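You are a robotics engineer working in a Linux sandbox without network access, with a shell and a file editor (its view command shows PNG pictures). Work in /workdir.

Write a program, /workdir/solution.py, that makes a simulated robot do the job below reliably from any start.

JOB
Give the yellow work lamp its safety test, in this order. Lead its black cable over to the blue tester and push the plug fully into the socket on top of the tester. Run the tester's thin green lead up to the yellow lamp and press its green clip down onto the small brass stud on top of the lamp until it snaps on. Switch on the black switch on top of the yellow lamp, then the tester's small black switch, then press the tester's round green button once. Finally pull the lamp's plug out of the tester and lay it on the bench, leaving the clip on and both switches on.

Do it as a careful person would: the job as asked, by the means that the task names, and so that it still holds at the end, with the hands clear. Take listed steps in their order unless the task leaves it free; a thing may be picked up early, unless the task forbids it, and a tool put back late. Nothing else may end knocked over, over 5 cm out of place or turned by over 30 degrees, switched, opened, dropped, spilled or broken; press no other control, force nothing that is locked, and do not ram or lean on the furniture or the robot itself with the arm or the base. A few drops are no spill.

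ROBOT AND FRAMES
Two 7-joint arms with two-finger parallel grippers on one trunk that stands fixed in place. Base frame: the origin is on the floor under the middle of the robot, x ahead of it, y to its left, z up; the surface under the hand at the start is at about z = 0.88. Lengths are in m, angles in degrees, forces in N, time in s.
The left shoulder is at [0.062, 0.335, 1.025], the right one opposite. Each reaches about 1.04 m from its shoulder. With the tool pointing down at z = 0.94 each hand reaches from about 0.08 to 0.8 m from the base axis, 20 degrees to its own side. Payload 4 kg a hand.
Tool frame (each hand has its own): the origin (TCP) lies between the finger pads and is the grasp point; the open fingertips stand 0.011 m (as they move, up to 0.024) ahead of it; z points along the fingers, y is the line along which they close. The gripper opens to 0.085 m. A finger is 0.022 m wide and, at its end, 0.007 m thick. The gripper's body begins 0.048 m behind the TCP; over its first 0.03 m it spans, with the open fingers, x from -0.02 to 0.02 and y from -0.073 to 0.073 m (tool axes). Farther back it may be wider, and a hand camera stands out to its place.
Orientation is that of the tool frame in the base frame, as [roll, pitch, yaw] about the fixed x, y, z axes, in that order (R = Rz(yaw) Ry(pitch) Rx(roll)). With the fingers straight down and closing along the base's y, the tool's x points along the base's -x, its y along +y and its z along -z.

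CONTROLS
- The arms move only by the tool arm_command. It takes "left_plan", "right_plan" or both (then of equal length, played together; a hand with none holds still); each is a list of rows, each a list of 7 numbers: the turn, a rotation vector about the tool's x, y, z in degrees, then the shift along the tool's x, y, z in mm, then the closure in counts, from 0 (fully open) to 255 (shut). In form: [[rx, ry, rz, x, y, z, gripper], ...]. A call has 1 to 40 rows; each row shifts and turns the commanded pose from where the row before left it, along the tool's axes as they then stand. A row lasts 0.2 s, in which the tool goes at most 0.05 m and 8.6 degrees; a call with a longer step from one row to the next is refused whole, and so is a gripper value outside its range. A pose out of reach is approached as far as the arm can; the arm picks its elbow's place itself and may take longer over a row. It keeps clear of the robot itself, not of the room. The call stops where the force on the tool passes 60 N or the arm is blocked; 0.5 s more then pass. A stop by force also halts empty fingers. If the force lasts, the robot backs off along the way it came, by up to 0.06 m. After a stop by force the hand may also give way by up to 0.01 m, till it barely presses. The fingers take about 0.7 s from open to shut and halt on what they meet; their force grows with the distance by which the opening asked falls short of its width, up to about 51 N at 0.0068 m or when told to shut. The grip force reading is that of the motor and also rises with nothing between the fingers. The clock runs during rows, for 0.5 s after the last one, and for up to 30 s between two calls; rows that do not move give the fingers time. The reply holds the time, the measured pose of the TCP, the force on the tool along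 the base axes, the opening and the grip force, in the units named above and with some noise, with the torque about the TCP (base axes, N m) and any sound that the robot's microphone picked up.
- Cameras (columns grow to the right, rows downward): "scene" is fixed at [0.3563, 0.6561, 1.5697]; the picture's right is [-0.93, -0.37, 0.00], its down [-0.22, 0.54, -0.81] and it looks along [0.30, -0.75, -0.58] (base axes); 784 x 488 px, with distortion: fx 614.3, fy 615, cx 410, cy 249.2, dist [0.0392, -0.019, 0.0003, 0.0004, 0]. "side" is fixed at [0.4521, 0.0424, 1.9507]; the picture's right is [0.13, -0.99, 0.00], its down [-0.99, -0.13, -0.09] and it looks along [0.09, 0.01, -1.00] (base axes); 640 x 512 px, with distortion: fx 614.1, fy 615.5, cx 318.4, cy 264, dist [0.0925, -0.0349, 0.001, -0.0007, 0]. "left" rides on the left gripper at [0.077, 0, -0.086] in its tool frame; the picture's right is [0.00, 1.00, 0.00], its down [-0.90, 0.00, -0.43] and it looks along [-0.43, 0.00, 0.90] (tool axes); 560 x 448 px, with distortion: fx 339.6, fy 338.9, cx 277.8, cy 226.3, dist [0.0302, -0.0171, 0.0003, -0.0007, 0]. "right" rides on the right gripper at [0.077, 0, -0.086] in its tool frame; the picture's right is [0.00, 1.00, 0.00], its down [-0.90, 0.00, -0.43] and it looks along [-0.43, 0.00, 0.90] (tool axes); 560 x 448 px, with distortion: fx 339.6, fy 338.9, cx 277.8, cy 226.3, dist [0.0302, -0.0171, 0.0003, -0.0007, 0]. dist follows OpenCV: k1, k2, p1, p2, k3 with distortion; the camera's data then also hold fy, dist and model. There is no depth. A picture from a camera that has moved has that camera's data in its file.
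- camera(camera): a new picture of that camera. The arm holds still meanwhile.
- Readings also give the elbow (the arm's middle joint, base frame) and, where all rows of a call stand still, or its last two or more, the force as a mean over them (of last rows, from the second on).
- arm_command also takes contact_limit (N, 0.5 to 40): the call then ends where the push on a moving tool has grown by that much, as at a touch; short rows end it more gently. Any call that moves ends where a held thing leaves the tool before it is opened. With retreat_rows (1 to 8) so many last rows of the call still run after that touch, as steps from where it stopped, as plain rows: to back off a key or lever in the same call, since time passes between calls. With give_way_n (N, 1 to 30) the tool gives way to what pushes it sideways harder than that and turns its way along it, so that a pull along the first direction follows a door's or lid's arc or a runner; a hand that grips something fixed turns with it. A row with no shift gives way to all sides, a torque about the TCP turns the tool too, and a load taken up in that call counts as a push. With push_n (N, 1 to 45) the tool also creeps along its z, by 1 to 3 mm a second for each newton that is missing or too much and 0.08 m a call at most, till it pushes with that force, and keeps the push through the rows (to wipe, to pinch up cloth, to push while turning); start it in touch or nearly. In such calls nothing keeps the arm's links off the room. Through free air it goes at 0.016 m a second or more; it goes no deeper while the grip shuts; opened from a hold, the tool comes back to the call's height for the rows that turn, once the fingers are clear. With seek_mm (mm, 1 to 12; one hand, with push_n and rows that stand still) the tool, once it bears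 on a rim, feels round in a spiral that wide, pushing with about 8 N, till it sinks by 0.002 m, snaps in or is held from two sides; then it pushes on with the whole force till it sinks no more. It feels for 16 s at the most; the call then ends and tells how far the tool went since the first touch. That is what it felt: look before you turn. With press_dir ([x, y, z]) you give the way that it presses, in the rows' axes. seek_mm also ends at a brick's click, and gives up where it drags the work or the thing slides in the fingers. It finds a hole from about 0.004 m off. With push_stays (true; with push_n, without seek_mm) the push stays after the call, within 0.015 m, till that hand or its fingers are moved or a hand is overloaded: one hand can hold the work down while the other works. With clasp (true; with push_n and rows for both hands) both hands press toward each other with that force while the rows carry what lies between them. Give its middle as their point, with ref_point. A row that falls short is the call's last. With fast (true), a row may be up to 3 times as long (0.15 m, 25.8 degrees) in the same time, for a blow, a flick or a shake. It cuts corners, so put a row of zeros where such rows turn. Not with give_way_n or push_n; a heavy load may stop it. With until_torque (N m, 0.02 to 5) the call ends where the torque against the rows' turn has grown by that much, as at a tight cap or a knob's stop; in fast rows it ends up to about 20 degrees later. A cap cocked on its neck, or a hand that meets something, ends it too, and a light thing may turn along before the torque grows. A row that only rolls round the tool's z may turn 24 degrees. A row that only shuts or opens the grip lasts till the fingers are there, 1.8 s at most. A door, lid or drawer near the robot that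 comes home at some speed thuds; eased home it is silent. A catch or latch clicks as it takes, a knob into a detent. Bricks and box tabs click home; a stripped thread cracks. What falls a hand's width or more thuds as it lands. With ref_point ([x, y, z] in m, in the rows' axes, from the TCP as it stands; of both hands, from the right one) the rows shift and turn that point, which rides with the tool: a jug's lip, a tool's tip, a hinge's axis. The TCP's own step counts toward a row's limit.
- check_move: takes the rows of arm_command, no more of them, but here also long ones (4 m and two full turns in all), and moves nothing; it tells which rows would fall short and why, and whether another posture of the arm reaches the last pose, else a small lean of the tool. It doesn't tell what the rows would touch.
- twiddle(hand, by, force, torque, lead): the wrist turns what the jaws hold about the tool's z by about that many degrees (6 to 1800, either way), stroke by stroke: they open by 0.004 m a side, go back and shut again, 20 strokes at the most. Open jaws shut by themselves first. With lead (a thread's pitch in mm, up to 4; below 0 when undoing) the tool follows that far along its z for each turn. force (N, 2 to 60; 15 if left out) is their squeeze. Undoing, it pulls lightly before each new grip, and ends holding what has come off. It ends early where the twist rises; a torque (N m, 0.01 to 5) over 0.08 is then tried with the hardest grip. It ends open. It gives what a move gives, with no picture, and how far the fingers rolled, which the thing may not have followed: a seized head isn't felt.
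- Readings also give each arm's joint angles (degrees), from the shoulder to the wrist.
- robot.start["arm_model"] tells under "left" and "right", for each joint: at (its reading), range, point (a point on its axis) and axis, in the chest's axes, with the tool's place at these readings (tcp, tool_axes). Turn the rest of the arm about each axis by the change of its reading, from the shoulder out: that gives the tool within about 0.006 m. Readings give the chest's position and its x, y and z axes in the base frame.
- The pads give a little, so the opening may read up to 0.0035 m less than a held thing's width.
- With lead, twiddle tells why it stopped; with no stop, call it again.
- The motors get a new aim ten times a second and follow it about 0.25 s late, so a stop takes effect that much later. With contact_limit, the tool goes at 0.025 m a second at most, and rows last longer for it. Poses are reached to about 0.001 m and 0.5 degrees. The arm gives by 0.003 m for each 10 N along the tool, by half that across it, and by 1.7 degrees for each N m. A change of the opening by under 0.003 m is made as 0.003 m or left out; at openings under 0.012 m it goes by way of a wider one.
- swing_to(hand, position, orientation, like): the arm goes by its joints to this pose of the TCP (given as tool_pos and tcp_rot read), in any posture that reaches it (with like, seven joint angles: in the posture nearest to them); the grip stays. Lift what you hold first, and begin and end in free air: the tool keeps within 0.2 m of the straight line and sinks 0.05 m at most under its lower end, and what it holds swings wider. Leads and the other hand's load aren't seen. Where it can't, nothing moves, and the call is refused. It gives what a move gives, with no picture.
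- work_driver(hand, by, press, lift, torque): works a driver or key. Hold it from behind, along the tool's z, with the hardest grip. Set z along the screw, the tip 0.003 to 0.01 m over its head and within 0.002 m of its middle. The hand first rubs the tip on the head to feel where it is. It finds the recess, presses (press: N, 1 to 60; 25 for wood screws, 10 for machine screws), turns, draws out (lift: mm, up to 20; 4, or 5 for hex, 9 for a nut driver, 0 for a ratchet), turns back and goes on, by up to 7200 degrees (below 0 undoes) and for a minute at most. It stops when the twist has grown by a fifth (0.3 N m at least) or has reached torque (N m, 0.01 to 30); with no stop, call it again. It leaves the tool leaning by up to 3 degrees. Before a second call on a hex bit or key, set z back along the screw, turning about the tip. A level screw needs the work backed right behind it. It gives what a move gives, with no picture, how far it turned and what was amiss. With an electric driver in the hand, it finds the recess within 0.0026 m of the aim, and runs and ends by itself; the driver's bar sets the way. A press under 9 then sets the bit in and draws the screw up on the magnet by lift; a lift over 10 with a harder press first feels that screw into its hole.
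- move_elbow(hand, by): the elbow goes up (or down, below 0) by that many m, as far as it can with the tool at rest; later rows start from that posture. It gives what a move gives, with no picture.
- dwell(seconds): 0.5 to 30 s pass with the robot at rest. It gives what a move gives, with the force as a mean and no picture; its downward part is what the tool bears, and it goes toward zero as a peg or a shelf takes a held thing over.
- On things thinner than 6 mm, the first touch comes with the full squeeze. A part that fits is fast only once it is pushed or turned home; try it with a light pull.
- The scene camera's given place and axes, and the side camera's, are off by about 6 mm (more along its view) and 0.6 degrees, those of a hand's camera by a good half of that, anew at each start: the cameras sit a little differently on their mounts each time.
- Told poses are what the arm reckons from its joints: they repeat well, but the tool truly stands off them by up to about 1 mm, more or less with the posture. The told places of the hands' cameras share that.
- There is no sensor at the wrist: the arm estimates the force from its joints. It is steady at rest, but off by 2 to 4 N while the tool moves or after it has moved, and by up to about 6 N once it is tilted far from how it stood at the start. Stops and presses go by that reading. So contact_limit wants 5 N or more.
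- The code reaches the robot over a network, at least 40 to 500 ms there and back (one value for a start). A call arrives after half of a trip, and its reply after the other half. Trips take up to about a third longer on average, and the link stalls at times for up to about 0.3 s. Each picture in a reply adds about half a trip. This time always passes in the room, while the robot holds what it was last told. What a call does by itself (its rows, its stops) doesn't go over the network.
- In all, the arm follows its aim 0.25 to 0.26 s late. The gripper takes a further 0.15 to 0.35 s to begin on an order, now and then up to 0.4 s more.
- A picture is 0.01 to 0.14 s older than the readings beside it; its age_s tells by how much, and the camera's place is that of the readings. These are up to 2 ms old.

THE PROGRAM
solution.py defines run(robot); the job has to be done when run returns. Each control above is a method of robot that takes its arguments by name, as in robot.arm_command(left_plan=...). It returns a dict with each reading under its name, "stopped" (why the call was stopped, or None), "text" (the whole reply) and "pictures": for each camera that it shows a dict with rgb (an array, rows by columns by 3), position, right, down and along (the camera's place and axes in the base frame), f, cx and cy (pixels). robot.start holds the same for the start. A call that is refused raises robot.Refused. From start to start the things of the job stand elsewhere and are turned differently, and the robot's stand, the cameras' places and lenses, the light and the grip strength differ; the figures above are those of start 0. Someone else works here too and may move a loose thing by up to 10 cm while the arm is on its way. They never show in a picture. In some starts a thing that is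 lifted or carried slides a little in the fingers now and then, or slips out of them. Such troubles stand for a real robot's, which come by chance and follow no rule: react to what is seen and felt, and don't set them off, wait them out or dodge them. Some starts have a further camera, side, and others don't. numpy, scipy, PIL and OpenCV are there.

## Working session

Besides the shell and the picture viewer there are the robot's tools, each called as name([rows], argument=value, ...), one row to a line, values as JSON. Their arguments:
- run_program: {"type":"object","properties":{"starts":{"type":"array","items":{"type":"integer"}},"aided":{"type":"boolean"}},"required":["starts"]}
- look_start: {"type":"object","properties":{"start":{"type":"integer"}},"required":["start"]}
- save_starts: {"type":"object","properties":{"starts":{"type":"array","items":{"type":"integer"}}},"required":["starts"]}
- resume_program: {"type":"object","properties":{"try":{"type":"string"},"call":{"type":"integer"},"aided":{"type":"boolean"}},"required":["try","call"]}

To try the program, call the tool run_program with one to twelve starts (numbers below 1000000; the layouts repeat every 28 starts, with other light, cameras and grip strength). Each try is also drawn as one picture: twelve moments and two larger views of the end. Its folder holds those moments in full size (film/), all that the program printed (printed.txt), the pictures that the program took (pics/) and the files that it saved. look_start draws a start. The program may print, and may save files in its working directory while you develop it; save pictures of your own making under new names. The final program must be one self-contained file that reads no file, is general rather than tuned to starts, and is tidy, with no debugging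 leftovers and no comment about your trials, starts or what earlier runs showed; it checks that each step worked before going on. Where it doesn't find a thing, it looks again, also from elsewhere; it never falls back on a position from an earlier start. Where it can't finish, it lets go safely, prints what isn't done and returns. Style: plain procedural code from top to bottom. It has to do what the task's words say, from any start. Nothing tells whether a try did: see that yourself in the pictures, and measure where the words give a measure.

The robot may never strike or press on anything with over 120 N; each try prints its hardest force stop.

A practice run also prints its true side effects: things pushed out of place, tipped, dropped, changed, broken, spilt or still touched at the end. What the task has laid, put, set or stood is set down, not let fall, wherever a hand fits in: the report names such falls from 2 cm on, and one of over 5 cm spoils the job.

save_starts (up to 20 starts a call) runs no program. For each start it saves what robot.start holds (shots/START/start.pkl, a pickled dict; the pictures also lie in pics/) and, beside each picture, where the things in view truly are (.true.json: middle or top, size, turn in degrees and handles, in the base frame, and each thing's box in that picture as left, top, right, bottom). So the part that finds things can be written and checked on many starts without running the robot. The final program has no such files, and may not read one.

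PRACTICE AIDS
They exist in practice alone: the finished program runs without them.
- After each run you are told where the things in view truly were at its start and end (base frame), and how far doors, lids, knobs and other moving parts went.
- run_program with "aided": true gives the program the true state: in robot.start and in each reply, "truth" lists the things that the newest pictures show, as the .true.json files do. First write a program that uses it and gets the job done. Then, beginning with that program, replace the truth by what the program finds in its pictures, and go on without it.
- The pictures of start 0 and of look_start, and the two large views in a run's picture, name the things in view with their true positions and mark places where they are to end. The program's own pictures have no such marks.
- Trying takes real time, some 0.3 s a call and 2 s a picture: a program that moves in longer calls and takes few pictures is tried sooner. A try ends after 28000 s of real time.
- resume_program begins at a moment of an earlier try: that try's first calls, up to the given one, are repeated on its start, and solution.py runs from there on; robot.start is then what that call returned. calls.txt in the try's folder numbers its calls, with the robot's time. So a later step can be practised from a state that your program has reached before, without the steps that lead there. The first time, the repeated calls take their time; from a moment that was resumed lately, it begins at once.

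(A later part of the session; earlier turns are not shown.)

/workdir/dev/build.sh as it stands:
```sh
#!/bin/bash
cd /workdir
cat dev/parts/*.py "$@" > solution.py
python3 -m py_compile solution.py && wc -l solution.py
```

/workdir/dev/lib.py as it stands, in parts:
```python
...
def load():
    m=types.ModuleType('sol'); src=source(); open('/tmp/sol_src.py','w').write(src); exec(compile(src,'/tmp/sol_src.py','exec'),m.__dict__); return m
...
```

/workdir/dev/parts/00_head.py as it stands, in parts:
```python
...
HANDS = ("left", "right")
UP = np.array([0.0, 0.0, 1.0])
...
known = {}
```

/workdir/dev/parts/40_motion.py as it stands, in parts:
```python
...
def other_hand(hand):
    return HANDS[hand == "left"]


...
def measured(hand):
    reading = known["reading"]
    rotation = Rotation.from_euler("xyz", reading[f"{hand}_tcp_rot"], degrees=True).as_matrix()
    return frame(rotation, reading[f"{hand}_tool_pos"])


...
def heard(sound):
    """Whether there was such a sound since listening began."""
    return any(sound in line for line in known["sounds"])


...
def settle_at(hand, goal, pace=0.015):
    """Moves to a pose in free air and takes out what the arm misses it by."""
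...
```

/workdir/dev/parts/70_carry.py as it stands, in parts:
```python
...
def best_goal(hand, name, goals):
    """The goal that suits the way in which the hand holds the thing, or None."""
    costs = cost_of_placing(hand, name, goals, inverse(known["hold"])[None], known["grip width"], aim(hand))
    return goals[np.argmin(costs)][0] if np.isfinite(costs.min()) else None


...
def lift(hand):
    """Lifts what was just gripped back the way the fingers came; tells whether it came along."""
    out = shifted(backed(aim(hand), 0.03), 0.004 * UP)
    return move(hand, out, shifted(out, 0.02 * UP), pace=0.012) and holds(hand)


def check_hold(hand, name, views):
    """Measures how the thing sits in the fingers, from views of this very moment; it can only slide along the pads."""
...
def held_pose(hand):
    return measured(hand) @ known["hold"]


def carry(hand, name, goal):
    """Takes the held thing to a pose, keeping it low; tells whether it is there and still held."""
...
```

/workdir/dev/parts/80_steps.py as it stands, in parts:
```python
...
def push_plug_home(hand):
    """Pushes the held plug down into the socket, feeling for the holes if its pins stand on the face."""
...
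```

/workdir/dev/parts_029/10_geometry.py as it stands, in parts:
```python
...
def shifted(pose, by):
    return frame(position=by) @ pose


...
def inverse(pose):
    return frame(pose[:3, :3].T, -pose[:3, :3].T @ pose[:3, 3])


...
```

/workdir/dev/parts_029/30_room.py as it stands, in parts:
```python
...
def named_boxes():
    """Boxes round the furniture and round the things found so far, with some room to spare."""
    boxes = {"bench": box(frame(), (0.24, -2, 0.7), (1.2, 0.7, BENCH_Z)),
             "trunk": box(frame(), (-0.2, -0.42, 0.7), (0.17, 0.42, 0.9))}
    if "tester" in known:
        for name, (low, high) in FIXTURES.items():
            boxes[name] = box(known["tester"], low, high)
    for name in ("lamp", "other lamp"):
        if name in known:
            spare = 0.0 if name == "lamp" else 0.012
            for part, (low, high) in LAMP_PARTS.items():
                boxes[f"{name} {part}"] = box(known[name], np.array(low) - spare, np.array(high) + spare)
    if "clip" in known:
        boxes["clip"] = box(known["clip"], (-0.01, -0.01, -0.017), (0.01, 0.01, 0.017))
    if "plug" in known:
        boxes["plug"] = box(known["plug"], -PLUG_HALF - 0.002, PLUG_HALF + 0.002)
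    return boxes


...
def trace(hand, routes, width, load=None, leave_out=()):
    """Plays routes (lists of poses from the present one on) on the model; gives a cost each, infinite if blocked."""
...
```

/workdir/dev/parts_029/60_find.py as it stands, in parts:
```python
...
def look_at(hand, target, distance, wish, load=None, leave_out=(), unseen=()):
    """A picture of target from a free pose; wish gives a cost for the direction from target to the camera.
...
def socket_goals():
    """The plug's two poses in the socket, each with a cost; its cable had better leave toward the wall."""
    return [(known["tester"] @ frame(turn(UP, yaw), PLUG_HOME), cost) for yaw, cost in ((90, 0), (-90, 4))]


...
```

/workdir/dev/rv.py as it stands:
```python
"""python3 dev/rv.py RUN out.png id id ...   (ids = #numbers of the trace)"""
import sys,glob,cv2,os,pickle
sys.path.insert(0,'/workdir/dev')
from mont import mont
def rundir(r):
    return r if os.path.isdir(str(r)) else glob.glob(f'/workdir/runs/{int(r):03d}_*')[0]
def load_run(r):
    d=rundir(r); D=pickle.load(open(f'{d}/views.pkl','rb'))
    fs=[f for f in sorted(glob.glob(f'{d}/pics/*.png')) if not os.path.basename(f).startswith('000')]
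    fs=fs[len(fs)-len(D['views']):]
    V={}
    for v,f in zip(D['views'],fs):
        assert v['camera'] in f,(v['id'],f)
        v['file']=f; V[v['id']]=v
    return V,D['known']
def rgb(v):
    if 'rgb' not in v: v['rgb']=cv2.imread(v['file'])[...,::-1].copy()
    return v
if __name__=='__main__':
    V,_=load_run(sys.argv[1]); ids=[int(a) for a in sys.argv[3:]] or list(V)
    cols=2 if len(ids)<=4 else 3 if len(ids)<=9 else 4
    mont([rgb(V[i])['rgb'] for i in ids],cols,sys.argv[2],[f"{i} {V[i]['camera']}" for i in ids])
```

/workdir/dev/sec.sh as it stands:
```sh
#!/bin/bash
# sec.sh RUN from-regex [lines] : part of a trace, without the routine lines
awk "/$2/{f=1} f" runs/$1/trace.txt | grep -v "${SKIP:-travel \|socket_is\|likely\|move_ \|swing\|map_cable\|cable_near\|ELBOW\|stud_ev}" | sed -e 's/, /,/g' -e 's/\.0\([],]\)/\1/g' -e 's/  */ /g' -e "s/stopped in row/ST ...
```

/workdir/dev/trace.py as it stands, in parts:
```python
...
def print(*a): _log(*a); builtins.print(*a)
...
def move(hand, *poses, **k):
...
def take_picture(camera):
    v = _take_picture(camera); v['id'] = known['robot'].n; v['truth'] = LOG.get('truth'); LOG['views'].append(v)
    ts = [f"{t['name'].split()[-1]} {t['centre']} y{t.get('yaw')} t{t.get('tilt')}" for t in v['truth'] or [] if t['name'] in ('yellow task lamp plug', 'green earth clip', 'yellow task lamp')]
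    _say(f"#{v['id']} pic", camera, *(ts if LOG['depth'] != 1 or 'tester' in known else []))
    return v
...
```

```bash
cd /workdir; W=200 dev/sec.sh 029_start63 "close_on left plug" 75
```

```text
 53.9 close_on left plug [[-0,-10.8,12.8] [180,-40,90]] 0.036
 53.9 #27 pic left plug [0.822,0.161,0.902] y-116.0 t0 lamp [0.55,0.272,0.967] y169.0 t0 clip [0.47,0.12,0.897] y-90.0 t0
 53.9 fit (v27) [[822.5,160.5,910.9] [-0.8,1,-116.2]] (14,8,5..5) -> ([[822.5,160.1,910.7] [-0.9,1,-116.5]],0.905)
 57.3 #28 arm_c L 14 {'contact_limit': 12} [812.8,164.8,923] [-179,-39,-26.9] F [3.6,0.2,2.6] w 0.0584 
 58.7 #29 arm_c L 1 [812.7,164.8,923.3] [-179,-39,-26.8] F [3.5,-0.1,2.8] w 0.036 
 58.7 close_on -> True
 58.7 take_hold -> left cpu 2.0
 58.7 insert_plug left
 58.7 best_goal left plug (([[548.9,-194.8,988.9] [-0,0.1,89.9]],0),([[548.9,-194.8,988.9] [0,-0.1,-90.1]],4)) -> [[548.9,-194.8,988.9] [0,-0.1,-90.1]]
 60.5 #30 arm_c L 6 [795.6,173.2,970.3] [-179,-39,-26.9] F [3.8,-1,1.1] w 0.036 
 60.5 lead_round_lamp left [[548.9,-194.8,988.9] [-0,0.1,89.9]]
 60.5 lead_round_lamp -> None
 60.5 trail_cable left [[548.9,-194.8,988.9] [0,-0.1,-90.1]]
 65.4 #31 arm_c L 19 [538.7,-104.7,1036.9] [180,-39.8,0.1] F [3.3,0.9,0.3] w 0.036 
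 66.6 trail_cable -> None cpu 0.6
 69.0 #33 arm_c L 7 [538.2,-193.7,1044.4] [179.9,-39.8,0.1] F [3.9,1.3,1.2] w 0.036 
 73.0 #34 arm_c R 13 [548.8,-320,1163.7] [179.8,-50,90] F [0.2,-1,-1.3] w 0.0851 
 73.0 #35 pic right plug [0.549,-0.194,1.024] y-90.0 t1 lamp [0.55,0.272,0.967] y169.0 t0
 73.0 #36 pic left plug [0.549,-0.194,1.024] y-90.0 t1 lamp [0.55,0.272,0.967] y169.0 t0
 73.0 check_hold left plug (v36,v35)
 73.0 fit (v36,v35) [[538.8,-193.9,1044.1] [180,-39.8,0.1]] (10,6,3..4) -> ([[538.5,-194.2,1045.2] [179.9,-40.4,0.1]],0.665)
 73.0 fit (v36,v35) [[538.8,-193.9,1044.1] [180,-39.8,0.1]] -> ([[538.4,-194.2,1045.2] [179.9,-41.2,0.1]],0.664)
 73.0 check_hold -> None
 74.4 #37 arm_c L 3 [538.8,-193.7,1024.8] [180,-39.1,0.1] F [3.9,0.3,3.4] w 0.036 
 74.4 push_plug_home left
 77.3 #38 arm_c L 15 {'contact_limit': 8} [539.5,-194.5,1012.6] [179.5,-39.4,0.4] F [4.2,-1.4,3.6] w 0.036 ['STOP 12 (left hand): the force on the tool changed']
 79.3 #39 arm_c L 7 {'push_n': 25} [539,-194.6,1005.3] [179.2,-40,0.6] F [-0.6,2.3,24.4] w 0.036 
 81.2 #40 arm_c L 7 {'push_n': 45} [539,-194.8,1004.8] [179.1,-40.8,0.6] F [-3.9,5.1,45.1] w 0.036 
 83.7 #41 arm_c L 7 [539.1,-195,1004.9] [179.6,-40.7,0.2] F [0.4,-0.1,5.5] w 0.036 ['STOP 7 (left hand): the arm was blocked; the comma']
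 85.2 #42 arm_c L 5 {'push_n': 2} [539.2,-195,1005] [179.6,-40.6,0.3] F [0.6,1.3,0.5] w 0.036 
 86.4 #43 arm_c L 1 [539.7,-195.4,1006.9] [179,-40.9,0.7] F [2.4,-0.4,0.4] w 0.0514 
 88.1 #44 arm_c L 6 [510.6,-194.5,1055.1] [179.1,-40.9,0.6] F [3.6,-0.2,1.2] w 0.0514 
 88.1 push_plug_home -> True
 88.1 insert_plug -> True cpu 1.9
 88.1 #45 pic left plug [0.55,-0.195,0.985] y-90.0 t1 lamp [0.55,0.272,0.967] y169.0 t0
 88.1 #46 pic right plug [0.55,-0.195,0.985] y-90.0 t1 lamp [0.55,0.272,0.967] y169.0 t0
 88.1 fit (v45,v46) [[549.9,-195.4,993.5] [1.2,-0.4,-90]] (16,10,6..5) -> ([[550.4,-195.2,995] [1,-2,-89.6]],0.349)
 88.1 press_on_plug
 93.5 #47 arm_c L 19 [418.6,362,1267.2] [179.7,-35.4,0.3] F [2.6,-1.4,1.3] w 0.0514 
 95.9 #49 arm_c L 3 [418.9,361.5,1267.4] [179.8,-35.4,0.3] F [2.8,-0.1,1.7] w 0.0514 
 96.9 #50 arm_c L 2 [420.2,359.9,1269.3] [179.4,-35,0] F [2.5,0.5,0.7] w 0.0514 
 102.5 #52 arm_c R 13 [550.2,-194.8,1082.2] [179.9,0,14.6] F [-2.1,0.7,0.9] w 0.0 
 103.9 #53 arm_c R 4 [550.3,-194.8,1042.4] [180,0,14.7] F [-1.8,0.4,1] w 0.0 
 106.2 #54 arm_c R 12 {'contact_limit': 10} [550.2,-194.8,1030.9] [180,0.1,14.7] F [-1.3,-0.3,1.8] w 0.0 ['STOP 9 (right hand): the force on the tool changed']
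 108.1 #55 arm_c R 7 {'push_n': 25} [550.1,-194.8,1030] [179.9,-0.2,14.7] F [-6.3,-2.5,24.7] w 0.0 
 110.1 #56 arm_c R 7 {'push_n': 45} [550.1,-195.4,1028.8] [179.9,-0.5,14.7] F [-10.5,-4,46.1] w 0.0 
 112.0 #57 arm_c R 7 [550.3,-195.7,1027.1] [-180,-0.6,14.7] F [-10.4,-4,50.9] w 0.0 
 113.6 #58 arm_c R 5 {'push_n': 2} [550.7,-195.3,1027.4] [-180,0.1,14.7] F [-1.9,-1.4,3.3] w 0.0 
 115.2 #59 arm_c R 5 [551.1,-194.9,1097.6] [-180,0,14.7] F [-0.7,-0.9,-1] w 0.0 
 115.2 press_on_plug -> None cpu 1.4
 115.2 #60 pic left plug [0.55,-0.195,0.981] y-90.0 t2 lamp [0.55,0.272,0.967] y169.0 t0
 115.2 #61 pic right plug [0.55,-0.195,0.981] y-90.0 t2 lamp [0.55,0.272,0.967] y169.0 t0
 115.2 fit (v60,v61) [[550.4,-195.2,995] [1,-2,-89.6]] (16,10,6..5) -> ([[551.3,-195.1,991.9] [1,-1.1,-90.1]],0.625)
 115.2 press_on_plug
 117.1 #62 arm_c R 4 [551.1,-194.4,1078.4] [-180,0,14.7] F [-0.3,-0.3,0.8] w 0.0 
 118.5 #63 arm_c R 4 [551.1,-194.1,1039] [-180,0,14.7] F [-1.1,0.1,-1] w 0.0 
 120.6 #64 arm_c R 12 {'contact_limit': 10} [551.2,-194.2,1027.8] [-180,-0.2,14.7] F [-0.6,-0.4,0.3] w 0.0 ['STOP 8 (right hand): the force on the tool changed']
 122.6 #65 arm_c R 7 {'push_n': 25} [551,-194.2,1027.7] [180,-0.6,14.7] F [-4.5,-1.7,25.9] w 0.0 
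 124.5 #66 arm_c R 7 {'push_n': 45} [550.8,-194.2,1027.6] [-180,-0.9,14.7] F [-7.8,-2.9,46] w 0.0 
 126.5 #67 arm_c R 7 [550.8,-194.2,1027.5] [-180,-1,14.7] F [-8.8,-3.3,51.8] w 0.0 
 128.0 #68 arm_c R 5 {'push_n': 2} [551.2,-194.1,1027.8] [-180,0,14.7] F [-2.6,-1.2,3.4] w 0.0 
 129.6 #69 arm_c R 5 [551.1,-194.1,1096.5] [180,-0.2,14.7] F [0.5,0.5,-2.4] w 0.0 
 129.6 press_on_plug -> None
 129.6 #70 pic left plug [0.55,-0.195,0.981] y-90.0 t2 lamp [0.55,0.272,0.967] y169.0 t0
 129.6 #71 pic right plug [0.55,-0.195,0.981] y-90.0 t2 lamp [0.55,0.272,0.967] y169.0 t0
 129.6 fit (v70,v71) [[551.3,-195.1,991.9] [1,-1.1,-90.1]] (16,10,6..5) -> ([[551.5,-194.9,992.2] [0.9,-0.7,-89.9]],0.607)
 129.6 unplug
 129.6 take_hold plug ()
 129.6 plan_carry plug () -> ((right,[[-0,-2.2,12.5] [180,-10,90]],0.036),(right,[[-0,-4.9,13.4] [180,-20,90]],0.036),(right,[[-0,4.1,13.4] [180,-20,90]],0.036)..52) cpu 2.3
 133.9 #72 arm_c R 4 [538.7,-194.4,1057.1] [179.3,-11.2,0.5] F [-1.1,0.9,0] w 0.0 
 140.0 close_on right plug [[-0,-2.2,12.5] [180,-10,90]] 0.036
 140.0 #77 pic right plug [0.55,-0.195,0.981] y-90.0 t2 lamp [0.55,0.272,0.967] y169.0 t0
 140.0 spread_cable right plug [[549.1,-194.8,1004.7] [179.3,-10.9,0.3]] 0.036
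 142.0 #78 arm_c R 7 {'contact_limit': 6} [543.2,-194,1033.9] [179.3,-10.6,0.1] F [-0.3,-0.8,1.1] w 0.0 
 143.6 #79 arm_c R 1 [543.2,-194,1034] [179.3,-10.7,0.1] F [-0.4,-0.9,1] w 0.0588 
```

```bash
cd /workdir; cat dev/mv.py; python3 dev/mv.py /tmp/a.png 029_start63:35,36,45,46,61,77
```

```text
"""python3 dev/mv.py out.png RUN:id,id RUN:id ...  montage over runs; options via env: G=gamma, S=cell width"""
import sys,os; sys.path.insert(0,'/workdir/dev')
from rv import *
import numpy as np
ims=[];labs=[];S=int(os.environ.get('S',420))
for a in sys.argv[2:]:
    r,ids=a.split(':'); V,_=load_run('/workdir/runs/'+r)
    for i in map(int,ids.split(',')):
        im=rgb(V[i])['rgb']; im=(255*(im/255.)**float(os.environ.get('G',0.8))).astype('uint8')
        ims.append(cv2.resize(im,(S,S*4//5),interpolation=cv2.INTER_AREA)); labs.append(f"{r[4:]} {i}")
mont(ims,int(os.environ.get('C',2 if len(ims)<=4 else 3 if len(ims) in (5,6,9) else 4)),sys.argv[1],labs)
```

View /tmp/a.png

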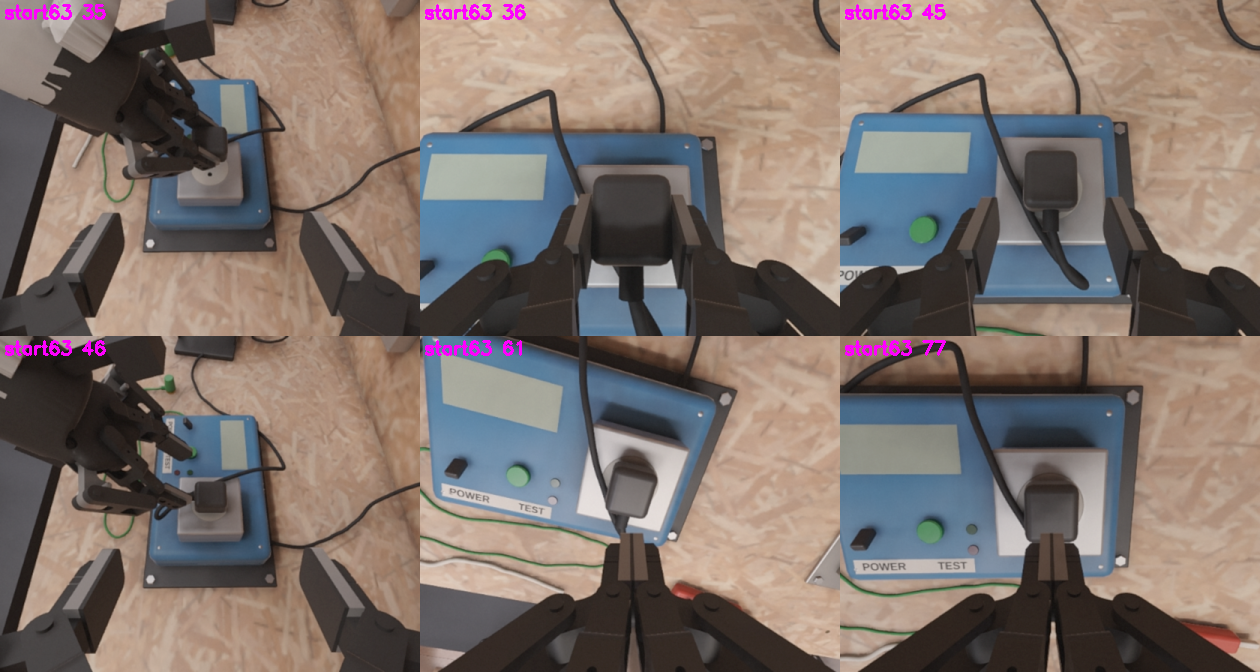

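```bash
cd /workdir; python3 - <<'E'
import glob,re,os
for d in sorted(glob.glob('runs/0*_start*')):
    f=d+'/trace.txt'
    if not os.path.exists(f): continue
    L=open(f,errors='ignore').read().split('\n'); yaw=None; out=[]
    first=None
    for i,l in enumerate(L):
        m=re.search(r'pic \w+ plug \[([^\]]*)\] y(\S+) t(\d+)',l)
        if m:
            yaw=m.group(2)
            if first is None: first=(m.group(1),yaw)
        if re.search(r'push_plug_home (left|right)$',l):
            j=i
            while j<len(L)-1 and 'push_plug_home ->' not in L[j]: j+=1
            out.append(f"{l.split()[-1][0]}{yaw.split('.')[0]}:{'snap' if any('snap' in x for x in L[i:j]) else 'NO'}")
    n=int(d.split('start')[1].split('_')[0])
    if out and int(d[5:8])>=13: print(d[5:8],'L%d'%(n%28),first and first[1],' '.join(out),end=' | ')
E
echo; W=170 dev/sec.sh 029_start63 " 147.6 .*take_hold ->" 22
```

```text
013 L1 -175.0 l91:NO l90:NO | 013 L13 52.0 l90:snap | 013 L18 156.0 l90:NO l90:snap | 013 L19 73.0 l91:snap | 013 L21 161.0 r91:snap | 013 L23 -144.0 l-91:snap | 013 L26 -115.0 r90:NO | 013 L27 24.0 l89:snap | 013 L3 -36.0 r-90:NO | 013 L8 178.0 l89:NO | 016 L1 -175.0 l89:NO | 016 L15 -40.0 l-90:NO | 016 L19 73.0 l90:snap | 016 L2 169.0 r90:snap | 016 L3 -36.0 r-90:snap | 016 L5 -103.0 r-90:snap | 016 L6 -162.0 l90:snap | 016 L7 -116.0 l-88:NO | 016 L8 178.0 l90:snap | 016 L9 81.0 l90:snap | 017 L10 -58.0 r89:NO | 017 L11 -173.0 r-91:NO | 017 L12 7.0 l89:snap | 017 L14 81.0 r90:snap | 017 L16 11.0 l89:NO | 017 L19 73.0 l90:snap | 017 L22 -99.0 r-91:snap | 017 L24 -24.0 r91:snap | 017 L25 -109.0 r-90:snap | 017 L4 173.0 l90:snap | 017 L7 -116.0 l-90:NO | 018 L19 73.0 l90:snap | 018 L20 -145.0 l91:snap | 018 L4 173.0 l90:snap | 028 L4 173.0 l91:snap | 028 L7 -116.0 l-90:NO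 | 028 L10 -58.0 r90:snap | 028 L11 -173.0 r-91:NO r-91:NO r-91:NO r-90:NO | 028 L15 -40.0 r91:snap | 028 L16 11.0 l90:snap | 028 L19 73.0 l89:snap | 029 L0 174.0 l90:snap | 029 L1 -175.0 l90:snap | 029 L2 169.0 r90:snap | 029 L4 173.0 l91:snap | 029 L7 -116.0 l-90:NO | 029 L11 -173.0 r-91:snap | 029 L15 -40.0 r91:snap | 029 L16 11.0 l90:snap | 029 L19 73.0 l90:NO r91:snap | 029 L20 -145.0 l-91:snap | 
 147.6 take_hold -> right cpu 2.9
 147.6 pull_plug right
 150.2 #82 arm_c R 10 [548.9,-194.4,1028.3] [179.1,-11,0.2] F [-0.5,-0.7,-3.5] w 0.0364 
 151.7 #83 arm_c R 5 [549.1,-194.4,1059.5] [179.1,-11,0.1] F [-0.8,0.1,-3.3] w 0.0364 
 151.7 pull_plug -> True
 151.7 #84 pic right plug [0.551,-0.195,1.036] y-90.0 t1 lamp [0.55,0.272,0.967] y169.0 t0
 151.7 check_hold right plug (v84)
 151.7 fit (v84) [[549.1,-194.4,1059.5] [179.1,-11,0.1]] (10,6,3..4) -> ([[548.4,-194.7,1058] [179.1,-10.4,0.2]],0.745)
 151.7 fit (v84) [[549.1,-194.4,1059.5] [179.1,-11,0.1]] -> ([[548.4,-194.8,1057.6] [179.2,-9.7,0.3]],0.774)
 151.7 check_hold -> None
 151.7 lay_down right plug
 151.7 best_goal right plug (([[389,-84.6,910.7] [0,0,0]],4.160),([[389,-84.6,910.7] [0,0,45]],3.457),([[389,-84.6,910.7] [0,0,90]],3.035)..156) -> [[699,-85.1,910.8] [0,
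 155.8 #85 arm_c R 14 [699.1,-83.9,943.9] [-179.9,-10.6,-45.2] F [-0.7,-0.7,0.9] w 0.0364 
 160.5 #87 arm_c R 17 {'contact_limit': 6} [698.2,-83.6,926.5] [-180,-10.6,-45.1] F [-1.6,-0.2,1.9] w 0.0364 ['STOP 9 (right hand): the force on the tool changed']
 161.7 #88 arm_c R 1 [698.2,-83.6,926.4] [-180,-10.5,-45.1] F [-2,-0.3,1.2] w 0.0588 
 163.4 #89 arm_c R 6 [692.8,-78.2,985.7] [-180,-10.6,-45.2] F [-0.1,0.1,-1.6] w 0.0588 
 163.4 lay_down -> None cpu 0.7
 163.4 find_loose plug
 165.2 #90 arm_c R 4 [661.2,-63.5,1050.1] [-179.9,-20.2,-30.2] F [-1,-0.1,0] w 0.0847 
 165.2 #91 pic right plug [0.704,-0.051,0.901] y-106.0 t58 lamp [0.55,0.272,0.967] y169.0 t0 clip [0.47,0.12,0.897] y-90.0 t0
 167.8 #92 arm_c R 7 [623.6,-9.9,1010.3] [-179.8,-50,-45.2] F [-0.5,-0.3,-0.6] w 0.0847 
 169.3 #94 pic right plug [0.704,-0.051,0.901] y-106.0 t58 lamp [0.55,0.272,0.967] y169.0 t0 clip [0.47,0.12,0.897] y-90.0 t0
```

```bash
cd /workdir; cat dev/x_film.py dev/cf.py; cat dev/x_base.py; head -c 1500 dev/model0.py; ls runs/029_start63 runs/029_start63/film; sed -n 1,40p runs/029_start63/calls.txt | cut -c1-100
```

```text
# ---- development: film the cable while the plug is held
_send = send
def _snap():
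    for c in known["fixed cameras"]: take_picture(c)
def send(hand, rows, **options):
    if options or known.get("held") != "plug" or not (holds(hand) or known.get("was")):
        known["was"] = False
        return _send(hand, rows, **options)
    known["was"] = holds(hand) or len(rows) == 1
    n = max(1, round(len(rows) / 5))
    for part in np.array_split(np.array(rows), n):
        if not _send(hand, list(part)): return False
        if len(rows) > 3: _snap()
    return True
def clip_on(): return False
"""cable film: python3 dev/cf.py RUN out.png camera first last"""
exec(open('/workdir/dev/off.py').read())
d,out,cam,a,b=sys.argv[1:6]
V=use_run(d); ims=[]
for i,v in V.items():
    if v['camera']==cam and int(a)<=i<=int(b):
        rgb(v); c=project(v,placed(known['tester'],(0.1,0.2,0.06))).astype(int)
        im=cv2.copyMakeBorder(v['rgb'],220,220,220,220,0)[c[1]+220-170:c[1]+220+170,c[0]+220-200:c[0]+220+200].copy()
        cv2.putText(im,str(i),(5,22),0,0.7,(255,0,255),2); ims.append(im)
print(len(ims))
ims+=[np.zeros_like(ims[0])]*(-len(ims)%5)
cv2.imwrite(out,np.vstack([np.hstack(ims[i:i+5]) for i in range(0,len(ims),5)])[...,::-1])

def begin(robot):
    start = robot.start
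    known.clear()
    known.update({"robot": robot, "reading": start, "model": MODEL, "chest": np.array(start["chest position"]),
                  "fixed cameras": ["scene"],
                  "random": np.random.default_rng(0), "closure": dict.fromkeys(HANDS, 0), "mount error": {}, "gain": {}, "sounds": [], "tried": [], "clip is on": False})
    known["aim"] = {hand: measured(hand) for hand in HANDS}
def note(s, h):
    r = known['reading']
    print(s, r['time_s'], r[h + '_tool_pos'], r[h + '_tcp_rot'], np.round(r[h + '_joint angles'], 1).tolist(), 'F', r[h + '_wrist_force'], 'T', r[h + '_ft_torque'], 'w', r[h + '_width'], r['stopped'], known['sounds'])

MODEL = {'left': {'at': [25.83, 2.58, -1.81, 60.09, 0.08, 117.27, 152.43], 'range': [[-175.0, 175.0], [-126.0, 126.0], [-175.0, 175.0], [2.0, 145.0], [-175.0, 175.0], [-117.0, 117.0], [-175.0, 175.0]], 'point': [[0.06, 0.33, -0.1284], [0.0623, 0.3348, 0.0], [0.0736, 0.3364, 0.2102], [0.0792, 0.3267, 0.4203], [0.2403, 0.2352, 0.516], [0.3237, 0.1915, 0.5647], [0.3237, 0.1912, 0.3972]], 'axis': [[0.0, 0.0, -1.0], [0.4357, 0.9001, 0.0], [0.0405, -0.0196, 0.999], [0.464, 0.8859, -0.0014], [0.7873, -0.4116, 0.4591], [0.4634, 0.8862, -0.0001], [0.0008, -0.0006, -1.0]], 'slides': [False, False, False, False, False, False, False], 'tcp': [0.3238, 0.1911, 0.2552], 'tool_axes': [[-1.0, 0.0007, -0.0008], [0.0007, 1.0, -0.0006], [0.0008, -0.0006, -1.0]]}, 'right': {'at': [-107.82, -17.91, -80.04, 89.88, -17.76, 93.19, -152.75], 'range': [[-175.0, 175.0], [-126.0, 126.0], [-175.0, 175.0], [2.0, 145.0], [-175.0, 175.0], [-117.0, 117.0], [-175.0, 175.0]], 'point': [[0.06, -0.33, -0.1284], [0.0549, -0.3284, 0.0], [0.0686, -0.2648, 0.2002], [0.0913, -0.1978, 0.3984], [0.2792, -0.2878, 0.408], [0.3733, -0.3361, 0.4138], [0.3734, -0.3357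, 0.2464]], 'axis': [[0.0, 0.0, 1.0], [0.952, -0.3061, 0.0], [-0.0941, -0.2928, -0.9515], [0.4515, 0.8393, -0.303], [-0.8875, 0.4575, -0.0552], [0.4581, 0.8889, 0.0017], [-0.0003, -0.0018, 1.0]], 'slides': [False, False, False, False, False, False, False], 'tcp': [0.3734, -0.3354, 0.1043], 'tool_axes': [[-1.0, 0.0002, -0.0003], [0.0002, 1.0, 0.0018], [0.0003, 0runs/029_start63:
calls.txt
film
film.png
pics
printed.txt
solution.py
trace.txt
views.pkl

runs/029_start63/film:
00_0s.png
01_25s.png
02_65s.png
03_94s.png
04_134s.png
05_168s.png
06_242s.png
07_296s.png
08_398s.png
09_477s.png
10_593s.png
11_639s.png
1 8.0 s swing_to
2 9.3 s arm_command
3 18.3 s swing_to
4 18.4 s camera
5 18.4 s camera
6 21.6 s arm_command
7 21.6 s camera
8 21.7 s camera
9 24.7 s arm_command
10 24.8 s camera
11 24.9 s camera
12 26.7 s arm_command
13 26.8 s camera
14 26.9 s camera
15 28.6 s arm_command
16 28.6 s camera
17 28.7 s camera
18 30.1 s arm_command
19 40.1 s arm_command
20 41.3 s move_elbow
21 41.4 s camera
22 44.3 s arm_command
23 45.5 s move_elbow
24 45.6 s camera
25 51.6 s arm_command
26 53.9 s move_elbow
27 53.9 s camera
28 57.3 s arm_command
29 58.7 s arm_command
30 60.5 s arm_command
31 65.4 s arm_command
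32 66.6 s move_elbow
33 69.0 s arm_command
34 73.0 s arm_command
35 73.0 s camera
36 73.1 s camera
37 74.4 s arm_command
38 77.3 s arm_command
39 79.3 s arm_command
40 81.2 s arm_command
```

```bash
cd /workdir; python3 - <<'E'
import cv2,numpy as np
ims=[cv2.imread(f'runs/029_start63/film/{n}.png') for n in ('01_25s','02_65s','03_94s','05_168s')]
print(ims[0].shape)
ims=[cv2.resize(i,(700,int(700*i.shape[0]/i.shape[1]))) for i in ims]
cv2.imwrite('/tmp/a.png',np.vstack([np.hstack(ims[:2]),np.hstack(ims[2:])]))
E
```

```text
(400, 640, 3)
```

View /tmp/a.png

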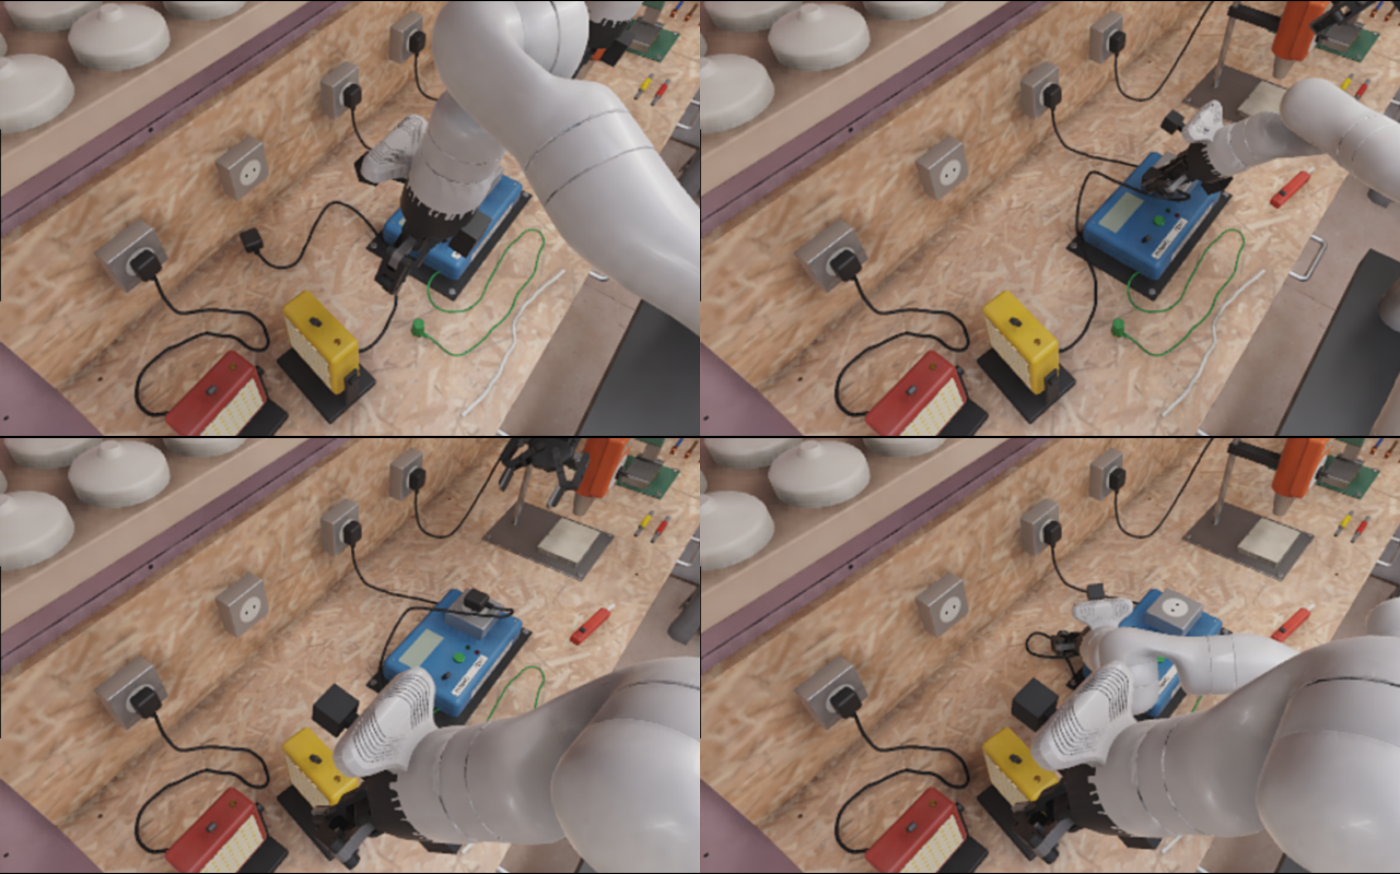

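```bash
cd /workdir; cat > dev/mkres.py <<'E'
"""python3 dev/mkres.py RUN CALL > dev/x_state.py : state for a resume at a call where the plug is held (or not)"""
import sys,re,pickle,numpy as np
from scipy.spatial.transform import Rotation
d='/workdir/runs/'+sys.argv[1]; call=int(sys.argv[2])
K=pickle.load(open(d+'/views.pkl','rb'))['known']
L=open(d+'/trace.txt',errors='ignore').read().split('\n')
end=next(i for i,l in enumerate(L) if re.search(rf'#{call} ',l))
def pose(s):
    p,r=eval(s.replace('] [','], [')); T=np.eye(4); T[:3,3]=np.array(p)/1000; T[:3,:3]=Rotation.from_euler('xyz',r,degrees=True).as_matrix(); return T
S={k:K[k] for k in ('model','chest','tester','other lamp','mount error','gain','fixed cameras','lamp') if k in K}
for l in L[:end+2]:
    m=re.search(r'close_on (\w+) (\w+) (\[\[.*\]\]) (\S+)',l)
    if m: S.update({'holder':m.group(1),'held':m.group(2),'hold':np.linalg.inv(pose(m.group(3))),'grip width':float(m.group(4)),'firm':float(m.group(4))>0.02})
    m=re.search(r'pic .*lamp \[([^\]]*)\] y(\S+)',l)
    if m:
        T=np.eye(4); T[:3,3]=eval(m.group(1)); T[2,3]=0.88; T[:3,:3]=Rotation.from_euler('z',float(m.group(2)),degrees=True).as_matrix(); S['lamp']=T
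def R(x):
    if isinstance(x,np.ndarray): return f'np.array({np.round(x,6).tolist()}, np.{x.dtype})'
    if isinstance(x,dict): return '{'+', '.join(f'{k!r}: {R(v)}' for k,v in x.items())+'}'
    return repr(x)
print('\n\nSTATE = '+R(S))
print('''
def begin(robot):
    known.clear()
    known.update({"robot": robot, "reading": robot.start, "random": np.random.default_rng(0), "sounds": [], "tried": [], "clip is on": False, "cable": np.zeros((0, 3))})
    known.update(STATE)
    known["closure"] = {h: 255 if h == known.get("holder") else 0 for h in HANDS}
    known["aim"] = {hand: measured(hand) for hand in HANDS}
    known["taken from"] = held_pose(known["holder"])
''')
E
python3 dev/mkres.py 029_start63 29 > dev/x_state.py
cat > dev/x_exp.py <<'E'

def trail_cable(hand, goal):
    side = known["tester"][:3, 1]
    beside = shifted(goal, 0.11 * side + 0.012 * UP)
    carry(hand, "plug", beside)
    take_picture("scene"); take_picture(hand)
    way = [shifted(goal, 0.075 * side + 0.024 * UP), shifted(goal, 0.024 * UP)]
    move(hand, *[pose @ inverse(known["hold"]) for pose in way], pace=0.01)
    take_picture("scene"); take_picture(hand)

def run(robot):
    begin(robot)
    hand = known["holder"]
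    goal = best_goal(hand, "plug", socket_goals())
    lift(hand)
    trail_cable(hand, goal)
    closing = measured(hand)[:3, 1]
    side = look_at(other_hand(hand), held_pose(hand)[:3, 3], 0.24, lambda ways: 4 * (1 - np.abs(ways @ closing)))
    check_hold(hand, "plug", [view for view in (take_picture(hand), side) if view])
    settle_at(hand, shifted(goal, 0.024 * UP) @ inverse(known["hold"]))
    push_plug_home(hand)
    print("snap", heard("snap"))
    take_picture(hand); take_picture("scene")
E
dev/build.sh dev/x_state.py dev/x_exp.py dev/trace.py
```

```text
1988 solution.py
```

resume_program(try="029_start63", call=29, aided=true)

```text
start 63: the program ran to its end; ended at 88 s after 21 calls; force stops 0; side effects: none; picture: runs/030_start63/film.png
truly, at the start (base frame, m): yellow task lamp plug middle [0.822, 0.161, 0.902], turned -116.0 degrees; test outlet on top of the appliance tester middle [0.55, -0.195, 0.958], turned 90.0 degrees; yellow task lamp middle [0.55, 0.272, 0.967], turned 169.0 degrees; yellow task lamp switch middle [0.551, 0.277, 1.06], turned to -0.0 degrees (shut 0.0, open 60.0); appliance tester power switch middle [0.515, -0.035, 0.95], turned to -0.0 degrees (shut 0.0, open 60.0); appliance tester test button middle [0.52, -0.09, 0.944], slid to -0.0 (shut 0.0, open 0.004); voltage pen switch middle [0.367, -0.333, 0.908], turned to -0.0 degrees (shut 0.0, open 60.0); voltage pen middle [0.357, -0.385, 0.891], turned 170.0 degrees; electrician bench second drawer middle [0.476, -0.312, 0.762], slid to 0.0 (shut 0.0, open 0.34); earth test lead middle [0.409, -0.034, 0.883]; heat gun lead middle [0.712, -0.528, 1.041]; green earth clip middle [0.47, 0.12, 0.897], turned -90.0 degrees; red task lamp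 switch middle [0.595, 0.43, 1.06], turned to -0.0 degrees (shut 0.0, open 60.0); ceiling rose middle [0.71, 0.21, 1.467], turned -88.0 degrees; white flex offcut middle [0.332, 0.025, 0.883]; ceiling rose middle [0.71, 0.31, 1.467], turned -89.0 degrees
truly, at the end (base frame, m): yellow task lamp plug middle [0.55, -0.195, 0.979], turned -90.0 degrees; test outlet on top of the appliance tester middle [0.55, -0.195, 0.958], turned 90.0 degrees; yellow task lamp middle [0.55, 0.272, 0.967], turned 169.0 degrees; yellow task lamp switch middle [0.551, 0.277, 1.06], turned to -0.0 degrees (shut 0.0, open 60.0); appliance tester power switch middle [0.515, -0.035, 0.95], turned to -0.0 degrees (shut 0.0, open 60.0); appliance tester test button middle [0.52, -0.09, 0.944], slid to -0.0 (shut 0.0, open 0.004); yellow task lamp lead middle [0.573, -0.03, 0.919]; voltage pen switch middle [0.367, -0.333, 0.908], turned to -0.0 degrees (shut 0.0, open 60.0); earth test lead middle [0.409, -0.034, 0.883]; appliance tester lead middle [0.757, -0.199, 0.917]; voltage pen middle [0.357, -0.385, 0.891], turned 170.0 degrees; heat gun lead middle [0.712, -0.528, 1.041]; heat gun dial middle [0.455, -0.6, 1.095], turned to 0.0 degrees (shut 0.0, open 120.0); electrician bench second drawer middle [0.476, -0.312, 0.762], slid to 0.0 (shut 0.0, open 0.34); heat gun plug middle [0.841, -0.41, 1.04], turned -90.0 degrees; appliance tester plug middle [0.841, -0.17, 1.04], turned -90.0 degrees
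truly, parts that move: yellow task lamp switch turns from 0 (shut) to 60 (open) degrees: -0 at the start, -0 to -0 on the way, -0 at the end; appliance tester power switch turns from 0 (shut) to 60 (open) degrees: -0 at the start, -0 to -0 on the way, -0 at the end; appliance tester test button slides from 0 (shut) to 4 (open) mm: -0 at the start, -0 to -0 on the way, -0 at the end; voltage pen switch turns from 0 (shut) to 60 (open) degrees: -0 at the start, -0 to -0 on the way, -0 at the end; electrician bench second drawer slides from 0 (shut) to 340 (open) mm: 0 at the start, 0 to 0 on the way, 0 at the end; red task lamp switch turns from 0 (shut) to 60 (open) degrees: -0 at the start, -0 to -0 on the way, -0 at the end; electrician bench first drawer slides from 0 (shut) to 340 (open) mm: 0 at the start, 0 to 0 on the way, 0 at the end; heat gun dial turns from 0 (shut) to 120 (open) degrees: 0 at the start, 0 to 0 on the way, 0 at the end
snap True
```

```bash
cd /workdir; grep -a "pic " runs/030_start63/trace.txt | cut -c1-70; ids=$(grep -a "pic " runs/030_start63/trace.txt | sed 's/.*#\([0-9]*\) pic.*/\1/' | paste -sd,); python3 dev/mv.py /tmp/a.png 030_start63:$ids
```

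```text
  66.1    #4 pic scene plug [0.548, -0.083, 0.992] y-91.0 t1 lamp [0.5
  66.1    #5 pic left plug [0.548, -0.083, 0.992] y-91.0 t1 lamp [0.55
  69.4    #7 pic scene plug [0.547, -0.193, 1.003] y-91.0 t1 lamp [0.5
  69.4    #8 pic left plug [0.547, -0.193, 1.003] y-91.0 t1 lamp [0.55
  73.3  #10 pic right plug [0.547, -0.193, 1.004] y-91.0 t1 lamp [0.55
  73.3  #11 pic left plug [0.547, -0.193, 1.004] y-91.0 t1 lamp [0.55,
  87.4  #20 pic left plug [0.55, -0.195, 0.979] y-90.0 t0 lamp [0.55, 
  87.4  #21 pic scene plug [0.55, -0.195, 0.979] y-90.0 t0 lamp [0.55,
```

View /tmp/a.png

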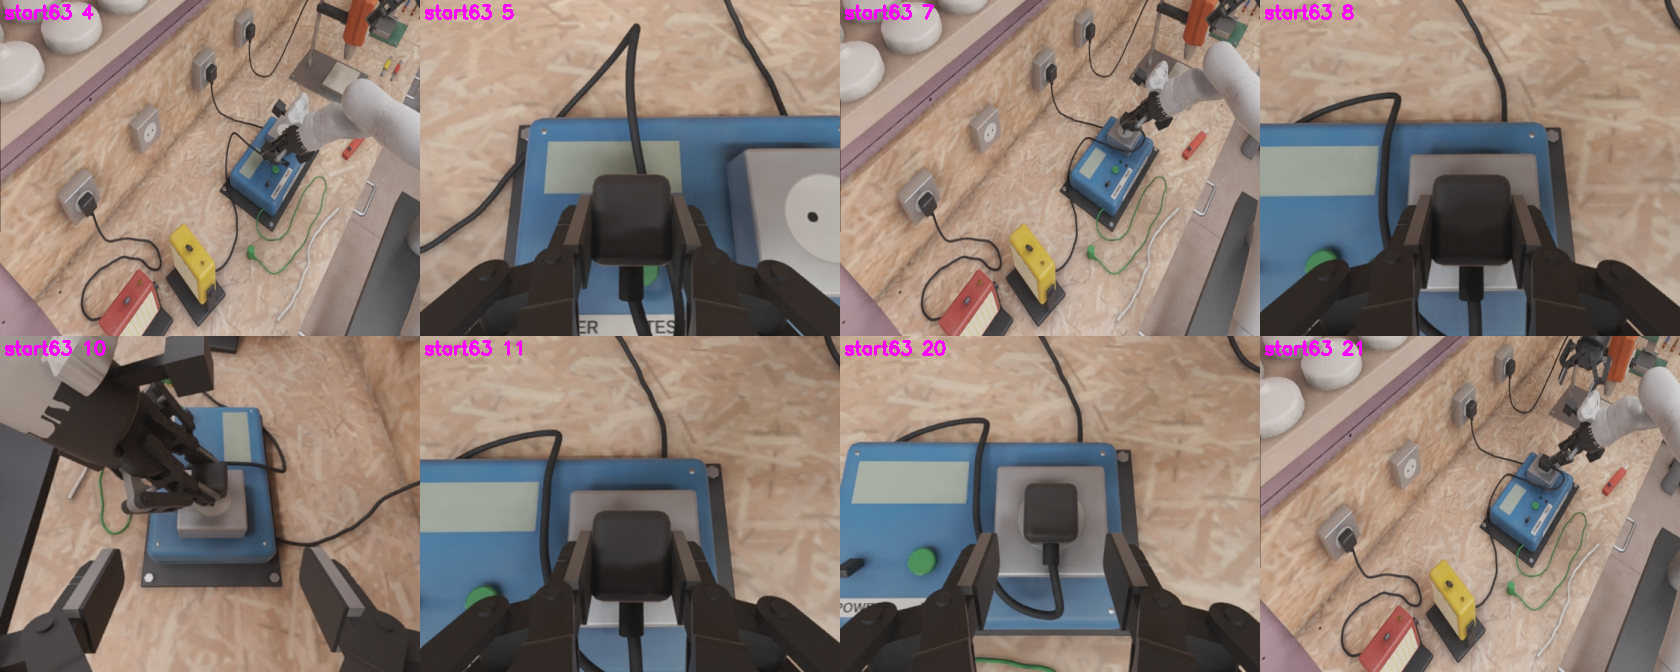

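```bash
cd /workdir; cat dev/pushes.py; python3 dev/pushes.py runs/028* runs/029* runs/030* | cut -c1-200; grep -a "fit (" runs/030_start63/trace.txt | cut -c1-200
```

```text
import re,sys,glob
for d in sys.argv[1:]:
    try: L=open(d+'/trace.txt').read().split('\n')
    except Exception: continue
    for i,l in enumerate(L):
        if re.search(r'push_plug_home (left|right)',l):
            z=lambda s:float(re.search(r'\[[-\d.]+, [-\d.]+, ([-\d.]+)\]',s)[1])
            j=i-1
            while 'arm_c' not in L[j]: j-=1
            z0=z(L[j])-24; w=re.search(r' w ([\d.]+)',L[j])[1]; out=[]; k=i+1
            while 'push_plug_home ->' not in L[k]:
                m=re.search(r"\{([^}]*)\}",L[k])
                if m and 'arm_c' in L[k]: out.append(('s' if 'seek' in m[1] else 'c' if 'contact' in m[1] else re.search(r'\d+',m[1])[0])+':%.1f'%(z(L[k])-z0)+('*' if 'snap' in L[k] else ''))
                k+=1
            print(d[5:],w,' '.join(out),L[k].split()[-1])
028_start32 0.04 c:17.1 s:4.1 25:3.7 45:-1.1 2:-3.7 True
028_start35 0.0361 c:11.0 25:4.3 45:3.3 2:3.3 True
028_start38 0.0365 c:11.2 25:-0.6* 2:-0.5 True
028_start39 0.04 c:18.9 s:11.4 25:11.3 False
028_start39 0.04 c:19.7 s:13.1 25:13.0 False
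028_start39 0.04 c:13.2 25:13.1 False
028_start39 0.04 c:20.0 s:13.3 25:13.3 False
028_start43 0.0365 c:4.0 25:-2.0* 2:-2.0 True
028_start44 0.0359 c:10.6 25:3.2 45:-1.6* 2:-1.6 True
028_start47 0.036 c:12.4 25:5.3 45:-0.6* 2:-0.6 True
029_start56 0.04 c:4.2 25:0.2 45:-3.2* 2:-3.2 True
029_start57 0.0405 c:4.8 25:-3.2* 2:-2.8 True
029_start58 0.0361 c:11.2 25:3.8 45:-1.7* 2:-1.5 True
029_start60 0.0404 c:12.9 25:5.8 45:3.5 2:-0.3* True
029_start63 0.036 c:11.8 25:4.5 45:4.0 2:4.2 True
029_start67 0.04 c:9.2 25:1.4 45:-3.9* 2:-3.6 True
029_start71 0.0365 c:14.1 s:12.6 25:11.8 45:-0.4* 2:-0.3 True
029_start72 0.036 c:11.7 25:3.7 45:-0.4* 2:-0.3 True
029_start75 0.036 c:10.1 25:3.4 45:2.9 2:2.9 True
029_start75 0.04 c:9.6 25:6.7 45:-1.2* 2:-1.2 True
029_start76 0.04 c:10.9 25:9.1 45:0.8 2:-2.2 True
030_start63 0.036 c:11.5 25:3.9 45:-1.3* 2:-1.0 True
  73.3    fit (v11,v10) [[536.5, -193.3, 1024.2] [179.9, -40.0, -0.5]] (10,6,3..4) -> ([[536.5, -193.3, 1024.9] [179.9, -40.6, -0.6]],0.599)
  73.3    fit (v11,v10) [[536.5, -193.3, 1024.2] [179.9, -40.0, -0.5]] -> ([[536.4, -193.3, 1024.8] [180.0, -41.1, -0.6]],0.589)
```

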